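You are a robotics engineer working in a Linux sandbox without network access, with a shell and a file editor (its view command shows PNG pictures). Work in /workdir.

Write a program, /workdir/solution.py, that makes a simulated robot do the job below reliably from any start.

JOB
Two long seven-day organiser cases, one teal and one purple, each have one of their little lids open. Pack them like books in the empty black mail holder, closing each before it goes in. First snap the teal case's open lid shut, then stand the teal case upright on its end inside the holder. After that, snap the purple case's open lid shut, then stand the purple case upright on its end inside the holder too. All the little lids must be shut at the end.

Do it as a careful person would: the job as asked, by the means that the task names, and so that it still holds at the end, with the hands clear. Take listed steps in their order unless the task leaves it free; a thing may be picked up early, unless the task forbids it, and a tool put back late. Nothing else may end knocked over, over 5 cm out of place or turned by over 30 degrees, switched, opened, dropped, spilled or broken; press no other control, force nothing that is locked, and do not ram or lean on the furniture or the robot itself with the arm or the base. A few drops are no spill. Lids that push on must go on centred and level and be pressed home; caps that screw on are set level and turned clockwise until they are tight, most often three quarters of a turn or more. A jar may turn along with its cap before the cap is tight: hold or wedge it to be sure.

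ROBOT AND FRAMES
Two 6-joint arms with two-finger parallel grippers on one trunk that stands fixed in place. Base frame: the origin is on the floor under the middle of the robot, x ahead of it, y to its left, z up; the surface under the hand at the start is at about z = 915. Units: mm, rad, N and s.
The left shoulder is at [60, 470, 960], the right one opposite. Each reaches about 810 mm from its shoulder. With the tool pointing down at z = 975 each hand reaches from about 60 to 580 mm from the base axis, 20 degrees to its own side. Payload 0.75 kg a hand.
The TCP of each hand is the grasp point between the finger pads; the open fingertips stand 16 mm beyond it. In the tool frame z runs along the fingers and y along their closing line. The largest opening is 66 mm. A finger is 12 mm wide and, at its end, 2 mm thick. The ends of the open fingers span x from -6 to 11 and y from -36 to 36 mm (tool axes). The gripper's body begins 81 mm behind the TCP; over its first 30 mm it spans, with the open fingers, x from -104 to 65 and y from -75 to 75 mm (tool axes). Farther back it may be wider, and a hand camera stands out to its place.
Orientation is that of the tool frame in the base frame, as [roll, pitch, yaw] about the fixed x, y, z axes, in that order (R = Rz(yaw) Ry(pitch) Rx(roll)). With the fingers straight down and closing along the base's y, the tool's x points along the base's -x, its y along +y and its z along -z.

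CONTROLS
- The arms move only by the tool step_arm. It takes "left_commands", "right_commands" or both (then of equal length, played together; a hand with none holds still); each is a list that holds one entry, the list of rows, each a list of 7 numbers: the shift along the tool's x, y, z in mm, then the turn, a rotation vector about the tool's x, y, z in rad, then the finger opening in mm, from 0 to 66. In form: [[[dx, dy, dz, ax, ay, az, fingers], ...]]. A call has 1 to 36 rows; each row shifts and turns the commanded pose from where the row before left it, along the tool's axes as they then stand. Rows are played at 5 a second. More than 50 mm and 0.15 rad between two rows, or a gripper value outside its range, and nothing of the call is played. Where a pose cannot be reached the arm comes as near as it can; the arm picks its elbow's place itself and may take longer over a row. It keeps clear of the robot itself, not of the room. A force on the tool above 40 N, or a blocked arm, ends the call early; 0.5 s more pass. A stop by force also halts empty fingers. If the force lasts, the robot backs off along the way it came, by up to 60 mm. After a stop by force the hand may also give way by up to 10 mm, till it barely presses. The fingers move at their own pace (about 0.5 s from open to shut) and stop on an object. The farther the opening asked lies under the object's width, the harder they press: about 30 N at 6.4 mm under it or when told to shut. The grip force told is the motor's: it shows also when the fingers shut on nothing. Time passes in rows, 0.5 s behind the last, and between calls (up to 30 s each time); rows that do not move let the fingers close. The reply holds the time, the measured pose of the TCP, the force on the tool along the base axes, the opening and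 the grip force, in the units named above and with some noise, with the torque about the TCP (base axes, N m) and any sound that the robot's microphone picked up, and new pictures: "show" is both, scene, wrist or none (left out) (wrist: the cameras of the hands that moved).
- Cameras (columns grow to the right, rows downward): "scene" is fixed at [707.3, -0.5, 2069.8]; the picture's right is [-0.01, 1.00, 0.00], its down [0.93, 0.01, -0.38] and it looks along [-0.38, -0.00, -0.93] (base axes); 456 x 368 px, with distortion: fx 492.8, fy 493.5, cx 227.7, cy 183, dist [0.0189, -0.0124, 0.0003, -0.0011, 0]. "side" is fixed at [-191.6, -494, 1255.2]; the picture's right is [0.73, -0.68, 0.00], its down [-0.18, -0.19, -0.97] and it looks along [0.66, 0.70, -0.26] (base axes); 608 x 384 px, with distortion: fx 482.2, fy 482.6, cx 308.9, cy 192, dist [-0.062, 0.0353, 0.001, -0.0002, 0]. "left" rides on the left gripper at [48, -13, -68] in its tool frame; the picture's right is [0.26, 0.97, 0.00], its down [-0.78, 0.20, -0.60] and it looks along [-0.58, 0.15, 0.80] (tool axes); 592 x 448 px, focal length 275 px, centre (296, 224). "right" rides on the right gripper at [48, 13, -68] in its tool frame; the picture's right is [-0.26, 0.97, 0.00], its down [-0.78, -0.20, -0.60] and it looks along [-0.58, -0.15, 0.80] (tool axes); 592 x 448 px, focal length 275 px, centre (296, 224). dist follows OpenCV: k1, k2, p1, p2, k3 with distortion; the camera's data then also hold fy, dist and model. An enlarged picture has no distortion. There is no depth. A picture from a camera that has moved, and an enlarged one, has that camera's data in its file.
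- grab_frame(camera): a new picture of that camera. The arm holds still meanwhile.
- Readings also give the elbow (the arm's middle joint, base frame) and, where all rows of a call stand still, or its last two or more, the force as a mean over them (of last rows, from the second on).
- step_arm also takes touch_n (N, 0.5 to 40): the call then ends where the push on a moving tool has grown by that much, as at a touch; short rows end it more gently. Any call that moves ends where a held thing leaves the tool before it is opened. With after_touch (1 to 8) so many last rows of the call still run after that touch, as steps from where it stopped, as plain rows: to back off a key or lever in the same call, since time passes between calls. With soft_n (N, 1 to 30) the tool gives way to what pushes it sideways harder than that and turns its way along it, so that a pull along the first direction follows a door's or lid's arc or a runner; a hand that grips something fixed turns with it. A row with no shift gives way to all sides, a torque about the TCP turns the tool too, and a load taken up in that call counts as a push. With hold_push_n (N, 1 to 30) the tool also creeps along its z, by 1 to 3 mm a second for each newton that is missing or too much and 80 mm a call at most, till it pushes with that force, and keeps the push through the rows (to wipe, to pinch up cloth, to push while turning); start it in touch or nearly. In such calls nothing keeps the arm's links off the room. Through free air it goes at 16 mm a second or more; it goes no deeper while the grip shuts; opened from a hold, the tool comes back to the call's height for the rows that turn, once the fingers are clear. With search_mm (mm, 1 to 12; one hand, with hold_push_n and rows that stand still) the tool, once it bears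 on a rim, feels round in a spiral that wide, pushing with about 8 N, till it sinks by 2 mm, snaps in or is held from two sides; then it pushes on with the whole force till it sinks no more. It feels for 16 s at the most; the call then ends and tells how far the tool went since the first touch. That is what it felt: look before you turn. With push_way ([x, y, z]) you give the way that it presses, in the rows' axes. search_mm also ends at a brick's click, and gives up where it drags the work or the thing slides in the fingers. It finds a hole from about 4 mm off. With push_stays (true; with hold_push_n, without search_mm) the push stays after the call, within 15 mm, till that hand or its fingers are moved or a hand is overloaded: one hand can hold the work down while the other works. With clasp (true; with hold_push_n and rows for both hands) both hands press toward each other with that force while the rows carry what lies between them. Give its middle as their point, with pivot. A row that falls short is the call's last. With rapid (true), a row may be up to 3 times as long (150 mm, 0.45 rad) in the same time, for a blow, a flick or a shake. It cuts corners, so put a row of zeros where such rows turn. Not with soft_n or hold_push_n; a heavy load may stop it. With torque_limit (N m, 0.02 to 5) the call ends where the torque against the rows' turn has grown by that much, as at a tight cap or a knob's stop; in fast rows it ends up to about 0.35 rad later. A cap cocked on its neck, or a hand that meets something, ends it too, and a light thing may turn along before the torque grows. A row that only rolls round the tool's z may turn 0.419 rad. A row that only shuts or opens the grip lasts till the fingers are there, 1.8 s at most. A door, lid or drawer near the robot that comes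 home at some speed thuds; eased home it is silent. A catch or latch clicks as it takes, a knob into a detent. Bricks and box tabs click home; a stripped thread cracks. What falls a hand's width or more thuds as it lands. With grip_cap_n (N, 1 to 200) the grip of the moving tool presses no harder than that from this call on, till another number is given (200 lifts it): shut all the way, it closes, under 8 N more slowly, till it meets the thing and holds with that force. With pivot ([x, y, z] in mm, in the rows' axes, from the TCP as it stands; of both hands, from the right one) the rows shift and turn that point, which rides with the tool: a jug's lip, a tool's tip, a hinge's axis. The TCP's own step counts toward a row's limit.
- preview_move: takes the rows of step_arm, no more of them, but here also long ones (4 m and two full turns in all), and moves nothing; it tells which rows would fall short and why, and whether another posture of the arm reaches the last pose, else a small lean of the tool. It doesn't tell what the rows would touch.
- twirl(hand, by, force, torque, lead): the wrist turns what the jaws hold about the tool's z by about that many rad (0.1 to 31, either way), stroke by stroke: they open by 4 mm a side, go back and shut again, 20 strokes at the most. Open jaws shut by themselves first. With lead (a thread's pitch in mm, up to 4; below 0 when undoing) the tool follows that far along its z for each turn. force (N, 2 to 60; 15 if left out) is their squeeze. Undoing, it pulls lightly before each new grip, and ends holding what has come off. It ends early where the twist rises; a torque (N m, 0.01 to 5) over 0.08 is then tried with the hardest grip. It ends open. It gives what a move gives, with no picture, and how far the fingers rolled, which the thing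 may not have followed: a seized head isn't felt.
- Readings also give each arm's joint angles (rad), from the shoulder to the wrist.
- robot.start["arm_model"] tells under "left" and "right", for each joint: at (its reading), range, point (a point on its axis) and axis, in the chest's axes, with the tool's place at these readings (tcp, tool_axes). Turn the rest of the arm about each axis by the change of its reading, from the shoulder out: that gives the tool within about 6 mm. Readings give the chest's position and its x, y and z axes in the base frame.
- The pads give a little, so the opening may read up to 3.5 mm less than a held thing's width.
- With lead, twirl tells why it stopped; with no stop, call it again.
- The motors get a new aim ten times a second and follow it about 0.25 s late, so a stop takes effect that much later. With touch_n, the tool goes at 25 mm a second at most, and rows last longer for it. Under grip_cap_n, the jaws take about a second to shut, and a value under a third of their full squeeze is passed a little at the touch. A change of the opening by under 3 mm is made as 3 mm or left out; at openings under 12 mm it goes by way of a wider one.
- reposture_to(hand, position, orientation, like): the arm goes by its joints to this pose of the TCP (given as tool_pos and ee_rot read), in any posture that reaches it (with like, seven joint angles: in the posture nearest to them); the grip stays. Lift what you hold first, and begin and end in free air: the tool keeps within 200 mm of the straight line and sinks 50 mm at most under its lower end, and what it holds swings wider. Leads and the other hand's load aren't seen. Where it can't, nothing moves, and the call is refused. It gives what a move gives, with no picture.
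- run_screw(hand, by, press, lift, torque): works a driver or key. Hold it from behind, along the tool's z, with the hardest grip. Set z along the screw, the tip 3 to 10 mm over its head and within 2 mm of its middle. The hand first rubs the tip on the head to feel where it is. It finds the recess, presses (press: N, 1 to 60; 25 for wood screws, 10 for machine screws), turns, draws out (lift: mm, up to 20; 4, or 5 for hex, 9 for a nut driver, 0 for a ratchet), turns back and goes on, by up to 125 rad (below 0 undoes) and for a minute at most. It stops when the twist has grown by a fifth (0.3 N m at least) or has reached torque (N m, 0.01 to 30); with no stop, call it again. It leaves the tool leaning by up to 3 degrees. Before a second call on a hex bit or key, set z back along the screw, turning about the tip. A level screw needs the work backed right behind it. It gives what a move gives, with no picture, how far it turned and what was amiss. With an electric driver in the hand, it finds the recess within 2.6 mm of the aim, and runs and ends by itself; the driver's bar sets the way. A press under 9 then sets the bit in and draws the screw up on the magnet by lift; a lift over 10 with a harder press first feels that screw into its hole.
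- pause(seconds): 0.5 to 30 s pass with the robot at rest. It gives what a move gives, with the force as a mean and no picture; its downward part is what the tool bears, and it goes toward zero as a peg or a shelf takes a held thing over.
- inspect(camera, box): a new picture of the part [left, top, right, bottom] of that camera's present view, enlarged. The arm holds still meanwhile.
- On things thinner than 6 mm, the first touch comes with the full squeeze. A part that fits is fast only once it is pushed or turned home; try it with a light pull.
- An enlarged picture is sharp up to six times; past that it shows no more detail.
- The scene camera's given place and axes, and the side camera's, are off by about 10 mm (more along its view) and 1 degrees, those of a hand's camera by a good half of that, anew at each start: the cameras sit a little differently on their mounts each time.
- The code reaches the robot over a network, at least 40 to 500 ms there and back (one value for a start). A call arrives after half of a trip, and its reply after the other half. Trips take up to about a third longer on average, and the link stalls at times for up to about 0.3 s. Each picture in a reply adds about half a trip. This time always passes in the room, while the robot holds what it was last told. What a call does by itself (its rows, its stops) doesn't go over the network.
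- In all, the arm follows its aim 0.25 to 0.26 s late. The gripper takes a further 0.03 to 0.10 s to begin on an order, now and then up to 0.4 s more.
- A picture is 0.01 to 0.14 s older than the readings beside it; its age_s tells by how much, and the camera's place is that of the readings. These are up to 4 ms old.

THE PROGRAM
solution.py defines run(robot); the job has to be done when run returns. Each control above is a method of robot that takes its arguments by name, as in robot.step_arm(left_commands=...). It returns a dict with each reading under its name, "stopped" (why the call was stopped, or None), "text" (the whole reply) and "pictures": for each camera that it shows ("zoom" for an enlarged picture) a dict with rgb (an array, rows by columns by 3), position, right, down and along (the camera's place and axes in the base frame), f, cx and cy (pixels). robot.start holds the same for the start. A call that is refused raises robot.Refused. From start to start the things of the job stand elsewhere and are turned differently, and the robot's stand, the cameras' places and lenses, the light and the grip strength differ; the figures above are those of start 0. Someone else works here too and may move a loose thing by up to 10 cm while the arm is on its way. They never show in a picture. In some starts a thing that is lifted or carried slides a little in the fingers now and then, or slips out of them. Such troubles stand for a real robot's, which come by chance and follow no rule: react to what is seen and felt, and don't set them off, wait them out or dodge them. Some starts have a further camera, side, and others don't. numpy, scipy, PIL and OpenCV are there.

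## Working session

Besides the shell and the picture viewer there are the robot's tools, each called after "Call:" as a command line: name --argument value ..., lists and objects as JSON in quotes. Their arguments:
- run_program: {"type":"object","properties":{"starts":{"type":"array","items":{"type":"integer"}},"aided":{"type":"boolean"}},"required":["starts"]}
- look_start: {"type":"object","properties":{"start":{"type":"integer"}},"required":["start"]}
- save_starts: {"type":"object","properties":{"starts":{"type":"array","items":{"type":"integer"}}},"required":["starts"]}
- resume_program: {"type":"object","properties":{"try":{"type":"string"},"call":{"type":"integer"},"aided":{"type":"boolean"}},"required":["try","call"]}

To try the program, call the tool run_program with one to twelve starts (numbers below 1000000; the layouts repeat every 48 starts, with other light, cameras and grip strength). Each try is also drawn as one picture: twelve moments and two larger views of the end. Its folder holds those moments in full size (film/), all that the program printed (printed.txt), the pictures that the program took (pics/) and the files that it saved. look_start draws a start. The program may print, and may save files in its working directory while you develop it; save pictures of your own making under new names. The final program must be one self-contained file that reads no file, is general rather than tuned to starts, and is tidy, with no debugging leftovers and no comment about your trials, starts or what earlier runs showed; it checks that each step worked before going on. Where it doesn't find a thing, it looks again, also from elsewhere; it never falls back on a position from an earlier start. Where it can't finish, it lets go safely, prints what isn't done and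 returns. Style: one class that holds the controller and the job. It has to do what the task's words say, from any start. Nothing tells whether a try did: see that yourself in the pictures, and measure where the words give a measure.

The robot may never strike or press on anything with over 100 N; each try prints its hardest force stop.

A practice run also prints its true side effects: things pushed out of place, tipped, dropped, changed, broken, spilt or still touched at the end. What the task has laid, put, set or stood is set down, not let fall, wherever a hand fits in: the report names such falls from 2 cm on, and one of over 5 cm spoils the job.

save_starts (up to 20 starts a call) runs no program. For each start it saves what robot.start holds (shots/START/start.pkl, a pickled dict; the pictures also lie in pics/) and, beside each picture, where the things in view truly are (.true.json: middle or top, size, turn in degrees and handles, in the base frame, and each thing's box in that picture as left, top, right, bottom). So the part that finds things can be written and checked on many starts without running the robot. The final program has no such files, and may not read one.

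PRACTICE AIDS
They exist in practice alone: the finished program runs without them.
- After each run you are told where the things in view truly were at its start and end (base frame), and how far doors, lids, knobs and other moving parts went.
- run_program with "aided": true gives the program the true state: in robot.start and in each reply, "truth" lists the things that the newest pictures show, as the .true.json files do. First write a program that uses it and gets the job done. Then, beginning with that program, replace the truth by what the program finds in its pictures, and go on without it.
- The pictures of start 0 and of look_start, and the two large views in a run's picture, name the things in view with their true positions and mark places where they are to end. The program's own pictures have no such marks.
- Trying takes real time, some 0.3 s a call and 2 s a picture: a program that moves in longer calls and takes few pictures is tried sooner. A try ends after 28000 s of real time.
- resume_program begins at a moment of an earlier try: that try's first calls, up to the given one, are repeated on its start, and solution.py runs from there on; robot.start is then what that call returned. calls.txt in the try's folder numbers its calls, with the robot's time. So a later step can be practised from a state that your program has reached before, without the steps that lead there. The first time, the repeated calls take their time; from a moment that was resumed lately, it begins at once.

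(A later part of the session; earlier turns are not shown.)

```bash
cd /workdir; wc -l src/*.py; cat src/job.py
```

```text
   320 src/geometry.py
   780 src/job.py
   462 src/planning.py
   498 src/vision.py
  2060 total


# ---------------------------------------------------------------- the job

class Packer:
    """Drives the robot through the job. A step that doesn't go as planned raises RuntimeError."""

    def __init__(self, robot):
        self.robot, self.now = robot, robot.start
        views = {name: make_view(picture) for name, picture in robot.start["pictures"].items()}
        self.cameras = {name: views[name] for name in ("scene", "side") if name in views}
        self.belief = self.prior = blank_belief()      # as it is now, and as it was before the last look
        for name, view in self.cameras.items():
            assume(self.belief, name, view.T, (8, 8, 8, 0.7, 0.7, 0.7))
        self.arms = [Record(side=side, skew=np.eye(4), jacobian=np.zeros((6, 6)), lead=np.zeros(6), avoid=[],
                            opening=WIDE_OPEN, home=None, seen_at=None, trail=[]) for side in SHOULDER]
        for arm in self.arms:
            arm.lens = inv(self.reading(arm)) @ views[arm.side].T
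            arm.fingers = [self.finger_sight(arm, views[arm.side])]
            assume(self.belief, arm.side, np.eye(4), (3, 3, 3, 1.5, 1.5, 4))
            assume(self.belief, arm.side + " lens", arm.lens, (4, 4, 5, 0.4, 0.4, 0.4))
        self.found = []        # the things whose places are known
        self.displaced = []    # those that the last look found somewhere else
        self.lids = {name: {} for name in ("holder",) + COLOURS}      # the open lids, with their angles
        self.touched = set()   # the cases that the fingers have been at; the others lie lids up with one lid open
        self.packed = []       # the cases that stand in the holder
        self.held = None       # the case in the fingers: its colour, the arm, the grasp and the plan
        self.corner = None     # where the holder first stood, once it has been moved
        self.slots = None      # the places along the holder for the first case, with their costs
        self.aim = None        # the pose that a hand last went for
        self.shunned = []      # such poses that led to a setback
        self.setbacks = []     # since the last lid was shut or case packed
        self.silent = []       # the lids that were pressed as hard as can be without a click, once for each time
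        self.clicks = 0
        self.surveyed = False  # whether the work has been seen with both arms out of the way
        self.unsure = True     # whether everything has to be looked at before the next step
        self.update(robot.start)

    # ------------------------------------------------------------ where things are

    def update(self, reply):
        """Take in a reply's readings."""
        self.now = reply
        for arm in self.arms:
            before, arm.jacobian = arm.jacobian, tool_jacobian(arm.side, self.joints(arm))
            carry_over(self.belief, arm.side, arm.jacobian - before)
        self.believe(self.belief)

    def reading(self, arm):
        R = Rotation.from_euler("xyz", self.now[arm.side + "_ee_rot"]).as_matrix()
        return pose(R, self.now[arm.side + "_tool_pos"])

    def joints(self, arm):
        return np.delete(self.now[arm.side + "_joint angles"], 2)

    def width(self, arm):
        return self.now[arm.side + "_width"]

    def hand(self, arm):
        return self.reading(arm) @ arm.skew

    def reading_for(self, arm, T):
        """What the readings will be when the real hand is at T."""
        q = joints_for(arm, T)
        change = tool_jacobian(arm.side, q) - arm.jacobian if np.isfinite(q).all() else np.zeros((6, 6))
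        return T @ inv(nudge(arm.skew, change @ self.belief.offsets[arm.side + " joints"]))

    def other(self, arm):
        return self.arms[arm is self.arms[0]]

    def chain(self, name):
        if self.held and name == self.held.colour:
            return [self.reading(self.held.arm), self.held.arm.side, name, inv(self.held.grasp)]
        return ["holder", name] if name in self.packed else [name]

    def where(self, name):
        return chained(self.belief, self.chain(name))

    def from_holder(self, colour):
        return inv(self.where("holder")) @ self.where(colour)

    def grasp(self):
        """The hand in the held case's frame."""
        return inv(self.where(self.held.colour)) @ self.hand(self.held.arm)

    def shape(self, name):
        T = self.where(name)
        return holder_solid(T) if name == "holder" else case_solid(T, self.lids[name])

    def world(self, without=None):
        """The obstacles, as planning needs them."""
        H = self.where("holder")
        room = H if self.corner is None else self.corner
        cases = [colour for colour in COLOURS if colour != without and colour in self.found]
        return Record(H=H, room=room, holder=holder_solid(H), fixed=moved(room, KEEP_OUT) + ROBOT_STAND,
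                      counter=box((*COUNTER_FROM, -400), (*COUNTER_TO, 0), room), shunned=self.shunned,
                      standing=[b for colour in cases if colour in self.packed for b in self.shape(colour)],
                      lying=[b for colour in cases if colour not in self.packed for b in self.shape(colour)])

    # ------------------------------------------------------------ looking

    def believe(self, belief):
        self.belief = belief
        for arm in self.arms:
            arm.skew = belief.pose[arm.side]

    def wide_shots(self, margin, boxes=()):
        """The fixed cameras' pictures, enlarged round the boxes and the things found, with the cameras' chains."""
        corners = np.array(list(product((-1, 1), repeat=3)))
        boxes = [*boxes] + [b for name in self.found for b in self.shape(name)]
        points = np.vstack([apply(T, corners * half) for T, half in boxes])
        shots = []
        for camera, whole in self.cameras.items():
            X = apply(inv(self.belief.pose[camera]), points)
            u, rim = project(whole, X), margin * whole.K[0, 0] / X[:, 2].mean()
            half = min(((np.ptp(u, axis=0) + 2 * rim) / whole.size).max(), 1) * whole.size / 2
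            middle = np.clip((u.min(0) + u.max(0)) / 2, half, whole.size - half)
            part = np.r_[middle - half, middle + half].round().astype(int).tolist()
            view = make_view(self.robot.inspect(camera=camera, box=part)["pictures"]["zoom"])
            shots.append((view, [camera, inv(whole.T) @ view.T]))
        return shots

    def whole_shots(self):
        return [(make_view(self.robot.grab_frame(camera=camera)["pictures"][camera]), [camera])
                for camera in self.cameras]

    def hand_shot(self, arm):
        view = make_view(self.robot.grab_frame(camera=arm.side)["pictures"][arm.side])
        return view, [self.reading(arm), arm.side, arm.side + " lens"]

    def screens(self, name, eye):
        """The boxes that may hide a thing from a camera at 'eye'; the holder's plate does so only from behind."""
        boxes = [b for colour in COLOURS if colour != name and colour in self.found for b in self.shape(colour)]
        if name != "holder" and "holder" in self.found:
            pocket, plate = self.shape("holder")
            boxes += [pocket] + [plate] * bool(apply(inv(plate[0]), eye)[1] > -20)
        return boxes + [self.world().counter] * bool(eye[2] < COUNTER_Z + 10)

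    def sights(self, shots, name):
        balls = [arm_balls(arm.side, self.joints(arm), self.width(arm), arm.skew) for arm in self.arms]
        centres, radii = map(np.concatenate, zip(*balls))
        sights = []
        for view, eye in shots:
            T = chained(self.belief, eye)
            sights.append(Record(name=name, lids=self.lids[name], view=view, eye=eye, thing=self.chain(name),
                                 depth=depth_map(view, T, centres, radii, self.screens(name, T[:3, 3]))))
        return sights

    def finger_sight(self, arm, view):
        return Record(name=arm.side + " lens", lids={}, opening=self.width(arm), view=view, eye=[arm.side + " lens"],
                      thing=[], depth=np.full(view.im.shape[:2], 1e4, np.float32))

    def calibrate(self, arm, sight):
        """Find out how a hand's camera sits on its mount, from its first sights of the open fingers."""
        def merit(belief):      # sights against a bright background count most
            return sum(finger_contrast(one, inv(belief.pose[one.name])[None])[0] ** 2 for one in arm.fingers)

        arm.fingers.append(sight)
        best = max((refitted(self.belief, arm.fingers, T, (1.5, 1.5, 2, 0.4, 0.4, 0.4))
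                    for T in lens_poses(arm.lens, arm.fingers)), key=merit)
        if arm.seen_at is None or merit(best) > 1.1 * merit(self.belief):
            loosen(best, arm.side, (3, 3, 3, 0, 0, 0))
            self.believe(best)

    def find_holder(self, shots):
        """Search for the holder, among the poses that leave the cases on the counter."""
        cases = [self.where(colour)[:, 3] for colour in COLOURS if colour in self.found]
        sights = self.sights(shots, "holder")
        T = poses_on_counter(self.belief, sights, [np.eye(4)], cases[-1] if cases else AHEAD, 450)
        astray = sum(~on_counter((inv(T) @ case)[:, :2], (0, 0, 0, 70)) for case in cases) + np.zeros(len(T))
        best = identify(self.belief, sights, best_fits(self.belief, sights, T[astray == astray.min()], 5), 30 * LEVEL)
        if best.score < 15:
            raise RuntimeError("the holder is not to be seen")
        self.believe(best.belief)
        self.found = [name for name in self.found if name != "holder"] + ["holder"]

    def case_fits(self, sights, here):
        """The best fits of a case, last known to be 'here', among ever less likely kinds of poses."""
        def fit(T, free, spread, fewest_lids=0):
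            return identify(self.belief, sights, best_fits(self.belief, sights, T, 3, free), spread, fewest_lids)

        def lying(rests):
            return poses_on_counter(self.belief, sights, rests, AHEAD, 500)

        H, fewest = self.where("holder"), int(sights[0].name not in self.touched)
        if "holder" in self.found and is_inside(inv(H) @ here):
            yield identify(self.belief, sights, [here], 3 * ANYHOW)
        yield max(identify(self.belief, sights, [here], 3 * LEVEL, fewest),
                  fit(lying(RESTS[:1]), LEVEL, 30 * LEVEL, fewest), key=lambda result: result.score)
        if "holder" in self.found:
            leaning = fit(H @ poses_in_holder(), ANYHOW, 6 * ANYHOW).belief.pose[sights[0].name]
            yield identify(self.belief, sights, [spun(self.belief, sights, leaning)], 2 * ANYHOW)
            yield fit(lying(RESTS[1:]), LEVEL, 10 * LEVEL + ANYHOW)
            yield fit(lying(propped_rests()), ANYHOW, 6 * ANYHOW)

    def find_case(self, colour, shots):
        """Search for a case and note whether it stands in the holder; whether it was found."""
        here, best, touched = self.where(colour), Record(score=-15, share=0), colour in self.touched
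        self.found, self.packed = ([name for name in names if name != colour] for names in (self.found, self.packed))
        assume(self.belief, colour, here, ANYHOW)
        for fit in self.case_fits(self.sights(shots, colour), here):
            if fit.score > best.score + 20:
                best = fit
            if best.share > (0.75 if touched else 0.5):
                break
        if best.score < 5:
            return False
        self.believe(best.belief)
        self.found.append(colour)
        self.lids[colour] = {**dict.fromkeys(self.lids[colour] if touched else (), AJAR), **best.lids}
        if "holder" in self.found and is_packed(self.from_holder(colour)) and not self.lids[colour]:
            self.note_packed(colour)
        return True

    def note_packed(self, colour):
        assume(self.belief, colour, self.from_holder(colour), (4, 4, 2, 3, 3, 3))
        self.packed.append(colour)

    def seek(self, colour):
        """Search for a case with a hand's camera as well, over the counter and over the holder."""
        for spot in apply(self.world().room, (60, -170, 0)), apply(self.where("holder"), (0, 0, RIM)):
            plan = safest([plan_overlook(arm, self.belief.pose[arm.side + " lens"], spot, self.world())
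                           for arm in self.arms])
            self.reach(plan.arm, plan.pose)
            self.look(plan.arm)
            found = self.find_case(colour, self.whole_shots() + [self.hand_shot(plan.arm)])
            self.park(plan.arm)
            if found:
                return
        raise RuntimeError(f"{title(colour)} is not to be seen")

    def has_moved(self, name, shots):
        """Whether a thing on the counter is now better seen somewhere else; if so, it is believed to be there."""
        sights, here = self.sights(shots, name), self.where(name)
        near = poses_on_counter(self.belief, sights, [rest_of(here)], here[:2, 3], 140)
        places = best_fits(self.belief, sights, near, 2)
        fits, way = fit_at(self.belief, sights, np.array([here, places[0]])), twist(here, places[0])
        if fits[1] < fits[0] + 0.05 or np.linalg.norm(way[:2]) < 9 and abs(np.sin(way[5])) < 0.07:
            return False
        best = identify(self.belief, sights, places, 10 * LEVEL)
        if best.score < max(identify(self.belief, sights, [here], 2 * LEVEL).score, 0) + 40:
            return False
        self.believe(best.belief)
        far = size_of(twist(here, self.where(name))) > 12
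        if far and name == "holder" and self.corner is None:
            self.corner = here
        return far

    def has_slid(self, sights, belief):
        """Whether the held case is better seen somewhere else in the fingers than that belief has it."""
        if share_seen(belief, sights) > 0.7:
            return False
        colour, slip = self.held.colour, self.belief.pose[self.held.colour]
        places = [slip, *best_fits(self.belief, sights, poses_in_hand(slip), 2, ANYHOW)]
        best = identify(self.belief, sights, places, 6 * ANYHOW)
        if best.score < support(belief, sights) + 25:
            return False
        assume(self.belief, colour, best.belief.pose[colour], 2 * ANYHOW)
        return True

    def look(self, arm, wide=True):
        """Bring the belief up to date with a hand's camera and, if wide, the fixed ones; each thing's sights."""
        if arm.seen_at is None:
            self.grip(arm, WIDE_OPEN / 2)
            arm.fingers.append(self.finger_sight(arm, self.hand_shot(arm)[0]))
            self.grip(arm, WIDE_OPEN)
        close, shots = self.hand_shot(arm), self.wide_shots(70) if wide else []
        fingers = [] if self.held else [self.finger_sight(arm, close[0])]
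        if fingers and arm.opening and len(arm.fingers) < 7:
            self.calibrate(arm, *fingers)
        loose = [name for name in self.found if self.chain(name) == [name]]
        self.displaced = [name for name in loose if wide and self.has_moved(name, shots)]
< truncated lines 279-454 >
...is no clear way for the {arm.side} arm")
        for a, b in zip(way, way[1:]):
            q = joint_line(a, b, 25 if held else 32)
            for part in np.array_split(q, len(q) // (5 if held else 12) + 1):
                self.play(arm, forward(arm.side, part)[0] @ mover.skew, 40)
                arm.trail.clear()
                if held and not self.still_holds(load):
                    held.mishaps += 1
                    return False
        return True

    def reach(self, arm, T):
        """Take the hand to a pose; whether it got there."""
        self.park(self.other(arm))
        self.aim = T
        arrived = self.travel(arm, joints_for(arm, T))
        if arrived:
            self.move(arm, T, 4)
        return arrived

    def back_off(self, arm):
        """Lift shut fingers off whatever they touch; take others back the way they came out of free air."""
        trail, shut = np.array(arm.trail[::-1]), self.width(arm) < 15
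        lifts = shift(z=np.array([55, 40, 25, 15])) @ self.hand(arm)
        try:
            if shut:
                self.move(arm, lifts[np.minimum(leeway(joints_for(arm, lifts)), 0).argmax()], 12)
            if not self.held:
                self.grip(arm, WIDE_OPEN)
            if not shut:
                self.play(arm, trail, 8)
        finally:
            arm.trail.clear()

    def park(self, arm):
        if arm.home is None:
            eyes = [self.belief.pose[camera][:3, 3] for camera in self.cameras]
            arm.home = resting_posture(arm, self.joints(arm), eyes, self.world())
        if np.abs(self.joints(arm) - arm.home).max() > 0.15:
            self.travel(arm, arm.home)

    # ------------------------------------------------------------ the steps

    def stroke(self, colour, plan):
        """Lead the shut fingers, by sight, along a stroke's path till they hover to press; whether they did."""
        arm = plan.arm
        self.reach(arm, self.where(colour) @ plan.path[0])
        sights = self.look(arm)[colour]
        if self.was_mistaken(sights):
            return False
        self.confirm(sights)
        seen_close = self.is_seen(sights[-1:])
        self.grip(arm, 0)
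        self.move(arm, self.where(colour) @ plan.path[0], 3)
        self.move(arm, self.where(colour) @ plan.path[1], 3)
        sights = self.look(arm, wide=False)[colour]
        if not seen_close:
            self.confirm(sights)
        self.touched.add(colour)
        self.move(arm, self.where(colour) @ plan.path[1])
        self.play(arm, self.where(colour) @ plan.path[2:], 5)
        self.move(arm, self.where(colour) @ plan.path[-1], step=5)
        return True

    def lift_off(self, colour, plan):
        """End a stroke: lift the fingers off the case, open them and look at it; its sights."""
        arm = plan.arm
        self.move(arm, shift(z=30) @ self.hand(arm), 8)
        self.move(arm, self.where(colour) @ plan.path[0], 10)
        self.grip(arm, WIDE_OPEN)
        arm.trail.clear()
        loosen(self.belief, colour, 6 * LEVEL)
        return self.look(arm)[colour]

    def drag(self, colour, plan):
        """Draw a case along the counter with the fingertips on its lids."""
        if not self.stroke(colour, plan):
            return
        start = self.where(colour)
        for share in (0, 1, 1):
            if not self.press(plan.arm, 7, shift(*share * plan.way) @ start @ plan.path[-1]):
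                raise RuntimeError(f"{title(colour)} can't be drawn along")
        assume(self.belief, colour, shift(*plan.way) @ start, 3 * LEVEL)
        self.lift_off(colour, plan)
        if size_of(twist(shift(*plan.way) @ start, self.where(colour))) > 0.6 * np.linalg.norm(plan.way):
            raise RuntimeError(f"{title(colour)} has not followed the fingers")

    def turn_up(self, colour):
        """Tip a case that lies on its side back onto its underside."""
        plan = plan_righting(self.arms, self.where(colour), self.lids[colour], self.world(colour))
        if plan.risk > TOO_RISKY:
            raise RuntimeError(f"{title(colour)} can't be turned lids up")
        self.unsure = self.stroke(colour, plan)

    def shut_lid(self, colour):
        """Sweep an open lid forward with the fingertips and press it, harder and harder, till it clicks."""
        plan = plan_closing(self.arms, self.where(colour), self.lids[colour], self.world(colour))
        if plan.risk > TOO_RISKY:
            raise RuntimeError(f"the open lid of {title(colour)} is out of reach")
        arm, lids, clicks = plan.arm, self.lids[colour], self.clicks
        lid = min(lids)
        try:
            if not self.stroke(colour, plan):
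                return
            lids[lid] = AJAR
            loosen(self.belief, colour, 2 * LEVEL)
            self.look(arm, wide=False)
            spot = self.where(colour) @ plan.path[-1]
            if self.clicks == clicks:
                self.move(arm, spot, 1.5, 5)
            for force in (8, 12, 16, 20, 24, 27, 30):
                if self.clicks > clicks or not self.press(arm, force, spot):
                    break
        finally:
            if self.clicks > clicks:
                del lids[lid]
        sights = self.lift_off(colour, plan)
        if lid in lids:      # the more often it is pressed in vain, the likelier it is that it is home already
            shut = with_lids(sights, {i: angle for i, angle in lids.items() if i != lid})
            if support(self.belief, shut) - support(self.belief, sights) > 20 - 15 * self.silent.count((colour, lid)):
                del lids[lid]
            self.silent.append((colour, lid))
        lids.update(read_lids(self.belief, sights, (20, 45, 70)))
        if lid in lids:
            raise RuntimeError(f"the lid of {title(colour)} has not snapped shut")
        self.setbacks.clear()

    def take(self, colour):
        """Pick a case up, in the grasp that suits its way into the holder."""
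        world, K = self.world(colour), self.where(colour)
        later = [other for other in self.unpacked() if other != colour]
        if later and self.slots is None:
            self.slots = slot_costs(self.arms, self.where(later[0]), world)
        slots = self.slots if later else dict.fromkeys(SLOTS, 0)
        faces = range(4) if is_inside(self.from_holder(colour)) and not self.lids[colour] else [face_up(K)]
        plan = safest([Record(**vars(plan_standing(self.arms, face, K, slots, world)), face=face) for face in faces])
        if plan.risk > TOO_RISKY:
            raise RuntimeError(f"there is no safe grasp on {title(colour)}")
        arm, plan.slots, plan.start = plan.arm, slots, K
        self.reach(arm, K @ plan.grasp @ shift(z=-55))
        sights = self.look(arm)[colour]
        if self.was_mistaken(sights):
            return
        self.confirm(sights)
        self.touched.add(colour)
        self.move(arm, self.where(colour) @ plan.grasp @ shift(z=-40))
        self.confirm(self.look(arm, wide=False)[colour])
        self.move(arm, self.where(colour) @ plan.grasp @ shift(z=-34), 1.5)
        self.move(arm, self.where(colour) @ plan.grasp, step=6)
        self.grip(arm, 0)
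        if abs(self.width(arm) - GRIP_WIDTHS[plan.face]) > 10:
            raise RuntimeError(f"the fingers have not got {title(colour)} as planned")
        grasp = inv(self.where(colour)) @ self.hand(arm)
        grasp = grasp @ shift(y=(inv(grasp) @ plan.grasp)[1, 3])      # the fingers have centred the case
        self.held = Record(colour=colour, arm=arm, grasp=grasp, plan=plan, origin=self.hand(arm), mishaps=0)
        assume(self.belief, colour, np.eye(4), (2, 1.5, 2, 3, 3, 3))
        arm.trail = [pick_path(self.hand(arm))[-1]]
        self.move(arm, arm.trail[0], 8, 8)
        arm.trail.clear()
        self.confirm(self.look(arm)[colour])

    def steer(self, target, within):
        """Bring the held case, by sight, to the pose that target() gives."""
        arm, colour = self.held.arm, self.held.colour
        for _ in range(4):
            self.move(arm, target() @ self.grasp(), 1.5, 8)
            self.confirm(self.look(arm)[colour])
            miss = size_of(twist(self.where(colour), target()))
            if miss < within:
                return
        if miss > 2.5 * within:
            raise RuntimeError(f"{title(colour)} doesn't follow the hand")

    def let_go(self, by_sight=True):
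        """Set the held case down on what lies just under it, open the fingers and draw them back."""
        arm, colour, start = self.held.arm, self.held.colour, self.hand(self.held.arm)
        for step in range(8):
            before = self.hand(arm)[2, 3]
            if self.press(arm, 2, start) and step and before - self.hand(arm)[2, 3] < 1.5:
                break
        T = self.where(colour)
        if by_sight and height_of(T) > FLOOR + 12:
            raise RuntimeError(f"{title(colour)} has not come down")
        self.held = None
        assume(self.belief, colour, T, (4, 4, 2, 2, 2, 3))
        arm.trail = [self.hand(arm) @ shift(z=-50)]
        self.grip(arm, WIDE_OPEN)
        self.move(arm, arm.trail[0], 10, 6)
        arm.trail.clear()

    def lay_down(self, goal):
        """Lay the held case on the counter, at the goal or as near it as its grasp allows."""
        arm, colour, world = self.held.arm, self.held.colour, self.world(self.held.colour)
        places = lying_places(self.held.plan.face, world)
        risks = pick_table(arm, places, self.grasp()[None], world)[:, 0]
        best = (risks + (np.abs(places - goal)[:, :3] * (10, 10, 10, 0.1)).max((1, 2))).argmin()
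        if risks[best] > TOO_RISKY:
            raise RuntimeError(f"there is no place to lay {title(colour)} down")
        if not self.reach(arm, shift(z=45) @ places[best] @ self.grasp()):
            return
        self.confirm(self.look(arm)[colour])
        self.steer(lambda: shift(z=14) @ places[best], 4)
        self.let_go()
        assume(self.belief, colour, places[best], 6 * LEVEL)
        self.confirm(self.look(arm)[colour])

    def put_back(self):
        """Set the held case down, by feel, where it was picked up."""
        arm, origin = self.held.arm, self.held.origin
        if self.reach(arm, pick_path(origin)[-1]):
            self.move(arm, shift(z=20) @ origin, 5, 8)
            self.let_go(by_sight=False)
            self.unsure = True

    def way_in(self):
        """The held case's path into the holder, in the holder's frame; None if its grasp allows no safe one."""
        held, world = self.held, self.world(self.held.colour)
        risk, path = placings(held.arm, self.grasp()[None], np.sign(held.plan.path[-1][2, :1]), held.plan.slots, world)
        return inv(world.H) @ path[0] if risk[0] < held.plan.risk + 8 else None

    def stand(self, path):
        """Lower the held case along its path into the holder and leave it standing there."""
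        arm, colour = self.held.arm, self.held.colour
        if not self.reach(arm, self.where("holder") @ path[0] @ self.grasp()):
            return
        seen = self.look(arm)
        self.confirm(seen[colour])
        self.confirm(seen["holder"])
        path = self.way_in()
        if path is None:
            raise RuntimeError(f"{title(colour)} can't go in as it is held")
        far = size_of(twist(self.from_holder(colour), path[0])) > 30
        if far and not self.reach(arm, self.where("holder") @ path[0] @ self.grasp()):
            return
        for k, within in ((1, 5), (2, None), (3, 5), (4, None), (5, 3)):
            if within:
                self.steer(lambda: self.where("holder") @ path[k], within)
            else:
                self.move(arm, self.where("holder") @ path[k] @ self.grasp(), 3, 8)
        self.let_go()
        self.note_packed(colour)
        self.setbacks.clear()
        self.look(arm)
        self.unsure = True

    def advance(self, colour):
        """Take the next step with a case that is not in the fingers."""
        K, lids = self.where(colour), self.lids[colour]
        level = abs(K[2, 0]) < 0.12 and height_of(K) < 8
        plan = level and face_up(K) == 0 and plan_dragging(self.arms, K, lids, self.world(colour))
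        if plan:
            self.drag(colour, plan)
        elif lids and K[2, 2] > 0.9:
            self.shut_lid(colour)
        elif lids and level and face_up(K) % 2:
            self.turn_up(colour)
        else:
            self.take(colour)

    def carry_on(self):
        """Take the next step with the held case."""
        plan = self.held.plan
        if self.held.mishaps >= MOST_MISHAPS:
            return self.put_back()
        path = None if plan.path is None or self.lids[self.held.colour] else self.way_in()
        if path is None:
            self.lay_down(plan.start if plan.goal is None else plan.goal)
        else:
            self.stand(path)

    def attempt(self, step):
        """Take stock if need be, then take a step; whether all went well."""
        self.aim = None
        try:
            if self.unsure:
                for arm in self.arms:
                    if arm.trail:
                        self.back_off(arm)
                if not self.held:
                    self.survey()
                self.unsure = False
            step()
            return True
        except (RuntimeError, ValueError, self.robot.Refused) as trouble:
            print("setback:", trouble)
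            self.setbacks.append(str(trouble))
            self.shunned += [self.aim] * (self.aim is not None)
            self.unsure = True
            if self.held:
                self.held.mishaps += 3
            return False

    def unpacked(self):
        return [colour for colour in COLOURS if colour not in self.packed]

    def go_on(self):
        if self.held:
            self.carry_on()
        elif self.unpacked():
            self.advance(self.unpacked()[0])

    def withdraw(self):
        for _ in range(4):
            if self.held:
                self.put_back()
        for arm in self.arms:
            self.park(arm)

    def is_stuck(self):
        last = self.setbacks[-MOST_REPEATS:]
        return len(self.setbacks) > MOST_SETBACKS or len(last) == MOST_REPEATS and len(set(last)) == 1

    def run(self):
        """Go on step by step till a fresh look shows both cases packed; else withdraw and tell what is left."""
        for _ in range(MOST_STEPS):
            self.attempt(self.go_on)
            if not (self.unsure or self.unpacked()):
                return
            if self.is_stuck():
                break
        for _ in range(3):
            if self.attempt(self.withdraw):
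                break
        if self.unsure:
            print("not done: the last check of where everything is")
        for colour in self.unpacked():
            if self.lids[colour]:
                print(f"not done: a lid of {title(colour)} is open")
            print(f"not done: {title(colour)} doesn't stand in the holder")


def run(robot):
    Packer(robot).run()
```

```bash
cd /workdir; sed -n 268,460p src/job.py
```

```text
        fingers = [] if self.held else [self.finger_sight(arm, close[0])]
        if fingers and arm.opening and len(arm.fingers) < 7:
            self.calibrate(arm, *fingers)
        loose = [name for name in self.found if self.chain(name) == [name]]
        self.displaced = [name for name in loose if wide and self.has_moved(name, shots)]
        for name in loose:
            loosen(self.belief, name, LEVEL)
        way = 0 if arm.seen_at is None else min(np.linalg.norm(self.joints(arm) - arm.seen_at), 1)
        loosen(self.belief, arm.side, np.repeat([1 + 2 * way, 0.7 + way], 3))
        arm.seen_at = self.joints(arm)
        if self.held:
            loosen(self.belief, self.held.colour, (3, 1, 3, 2, 4, 2))
        seen = {name: self.sights(shots + [close], name) for name in self.found}
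        sights = sum(seen.values(), [])
        self.prior, belief = self.belief, adjusted(self.belief, sights + fingers)
        if self.held and self.has_slid(seen[self.held.colour], belief):
            belief = adjusted(self.belief, sights)
        nearby = [seen[name][-1] for name in self.found]
        if share_seen(belief, nearby) < 0.7:
            other = realigned(self.belief, arm.side, sights + fingers, nearby)
            if support(other, sights) > support(belief, sights) + 40:
                self.believe(other)
                return seen
        sound = [sight for sight in sights if share_seen(belief, [sight]) > 0.25]
        self.believe(belief if len(sound) == len(sights) else adjusted(self.belief, sound + fingers))
        return seen

    def still_holds(self, load):
        """Whether the hand's camera shows the held case still at 'load' in the tool frame."""
        arm, colour = self.held.arm, self.held.colour
        if share_seen(self.belief, self.sights([self.hand_shot(arm)], colour)) < 0.55:
            self.look(arm)
        return size_of(twist(load, inv(self.grasp()))) < 14

    def is_seen(self, sights):
        return any(support(self.belief, [sight]) >= 10 for sight in sights)

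    def confirm(self, sights):
        """Make sure that the last look saw a thing where it is believed to be, and found nothing moved."""
        if self.displaced:
            self.aim = None
            raise RuntimeError(f"{title(self.displaced[0])} has been moved")
        if not self.is_seen(sights):
            raise RuntimeError(f"{title(sights[0].name)} is not seen where it should be")

    def was_mistaken(self, sights):
        """Whether a close look shows a case the other way round, or with other lids open; if so, that is believed."""
        colour, here = sights[0].name, self.prior.pose[sights[0].name]
        best = identify(self.prior, sights, [here, here @ pose(turn(2, np.pi), (0, -8, 0))], 3 * LEVEL)
        turned = best.belief.pose[colour][:3, 0] @ here[:3, 0] < 0
        otherwise = turned or best.lids.keys() - self.lids[colour]
        if not otherwise or best.score < max(support(self.belief, sights), 0) + 30:
            return False
        self.believe(best.belief)
        self.lids[colour] = best.lids
        return True

    def realign(self, shots):
        """Search for the pose of each fixed camera whose picture fits the belief badly; whether one was put right."""
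        seen, before = [self.sights(shots, name) for name in self.found], self.belief
        for camera, own in zip(self.cameras, zip(*seen)):
            if share_seen(self.belief, own) < 0.7:
                other = realigned(self.belief, camera, sum(seen, []), own)
                if support(other, sum(seen, [])) > support(self.belief, sum(seen, [])) + 40:
                    self.believe(other)
        return self.belief is not before

    def first_look(self):
        """Find the things roughly, before an arm moves far; if the holder is hidden, draw the hands back a little."""
        shots = self.whole_shots()
        for colour in COLOURS:
            self.find_case(colour, shots) or self.find_case(colour, shots[:1])
        self.realign(shots)
        try:
            self.find_holder(self.wide_shots(300) if self.found else shots)
        except RuntimeError:
            for arm in self.arms:
                self.play(arm, np.array([shift(-30, 0, 20) @ self.hand(arm)]), 6)
                arm.trail.clear()
            raise

    def survey(self):
        """Move both arms out of the way and find everything afresh."""
        if "holder" not in self.found:
            self.first_look()
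        for arm in self.arms:
            self.park(arm)
            if arm.opening < WIDE_OPEN:
                self.grip(arm, WIDE_OPEN)
        shots = self.wide_shots(50, [box(*WORK_AREA, self.world().room)])
        for _ in range(3):
            if self.surveyed:
                self.has_moved("holder", shots)
            else:
                self.find_holder(shots)
            missing = [colour for colour in COLOURS if not self.find_case(colour, shots)]
            if not self.realign(shots):
                break
        self.surveyed = True
        for arm in self.arms:
            arm.avoid = arm_solid(self.other(arm).side, self.other(arm).home)
        for colour in missing:
            self.seek(colour)

    # ------------------------------------------------------------ moving

    def waypoints(self, arm, poses):
        """The commands that take the hand through the poses: a joint that turns back gets a lead on its friction."""
        q, start = inverse(arm.side, self.reading(arm)), arm.lead
        for T in poses:
            goal = inverse(arm.side, T)
            if np.isfinite(goal - q).all():
                most, before = slack(arm.side, goal), arm.lead
                arm.lead = np.clip(before + 6 * (goal - q), -most, most)
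                if np.abs(arm.lead - before).max() > 0.005:
                    yield forward(arm.side, q + arm.lead - start)[0]
                T = forward(arm.side, goal + arm.lead - start)[0]
            yield T
            q = goal

    def send(self, arm, poses, step, **options):
        """Move the hand through the given poses, at most 'step' mm a row; whether no force stopped it."""
        here, rows, goals = self.reading(arm), [], [self.reading_for(arm, T) for T in poses]
        for goal in goals if options else self.waypoints(arm, goals):
            d = twist(here, goal)
            count = int(max(np.linalg.norm(d[:3]), 280 * np.linalg.norm(d[3:])) / step) + 1
            for T in nudge(here, d * np.arange(1, count + 1)[:, None] / count):
                rows.append([*twist(np.eye(4), inv(here) @ T).tolist(), float(arm.opening)])
                here = T
        arm.trail.append(self.hand(arm))
        for first in range(0, len(rows), 36):
            self.update(self.robot.step_arm(**{arm.side + "_commands": [rows[first:first + 36]]}, **options))
            self.clicks += "heard" in self.now and "click" in str(self.now["heard"])
            if options or self.now["stopped"]:
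                arm.lead = slack(arm.side, self.joints(arm)) * (0, 1, 0, 0, 0, 0)
            if self.held and self.width(self.held.arm) < 15:
                colour, self.held.arm.opening, self.held, self.aim = self.held.colour, WIDE_OPEN, None, None
                self.found.remove(colour)
                raise RuntimeError(f"{title(colour)} has slipped out of the fingers")
            if self.now["stopped"]:
                return False
            if "out of reach" in self.now["text"] and size_of(twist(self.hand(arm), poses[-1])) > 20:
                raise RuntimeError(f"the {arm.side} arm fell short")
        return True

    def play(self, arm, poses, step=12):
        """Like send, but a stop is a setback; a stretched arm first tries again, so that its frictions cancel."""
        done = self.send(arm, poses, step)
        if not done and self.joints(arm)[2] < STRETCHED:
            nearest = np.argmin([size_of(twist(self.hand(arm), T)) for T in poses])
            done = self.send(arm, list(zigzag(arm, [self.hand(arm), *poses[nearest:]])), step)
        if not done:
            raise RuntimeError(f"the {arm.side} arm has met something")

    def move(self, arm, T, within=2.0, step=12):
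        """Move the hand straight to T, and make up for what the soft joints fall short."""
        clicks = self.clicks
        for attempt in range(8):
            self.play(arm, np.array([T, T]), step)
            if size_of(twist(self.hand(arm), T)) < within + max(attempt - 2, 0) or self.clicks > clicks:
                return
        raise RuntimeError(f"the {arm.side} hand is held up")

    def grip(self, arm, opening):
        arm.opening = opening
        self.play(arm, np.array([self.hand(arm)] * 2))

    def press(self, arm, force, over):
        """Let the hand sink, over the given pose, till it presses with that force; whether no force stopped it."""
        here = self.hand(arm)
        T = shift(z=here[2, 3] - over[2, 3]) @ over
        return self.send(arm, np.array([T] * 8), 4, hold_push_n=force, push_way=(-here[2, :3]).tolist())

    def travel(self, arm, goal):
        """Take the arm to a posture, round all obstacles; whether it got there. It halts if its load slides."""
        held = self.held if self.held and self.held.arm is arm else None
        load, world = held and inv(self.grasp()), self.world(held and held.colour)
        mover = Record(**{**vars(arm), "avoid": arm_solid(self.other(arm).side, self.joints(self.other(arm)))})
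        way = plan_travel(mover, self.joints(arm), goal, load, world) if leeway(goal) > -0.02 else None
        if way is None:
            raise RuntimeError(f"there is no clear way for the {arm.side} arm")
        for a, b in zip(way, way[1:]):
            q = joint_line(a, b, 25 if held else 32)
            for part in np.array_split(q, len(q) // (5 if held else 12) + 1):
                self.play(arm, forward(arm.side, part)[0] @ mover.skew, 40)
                arm.trail.clear()
                if held and not self.still_holds(load):
                    held.mishaps += 1
                    return False
        return True

    def reach(self, arm, T):
        """Take the hand to a pose; whether it got there."""
```

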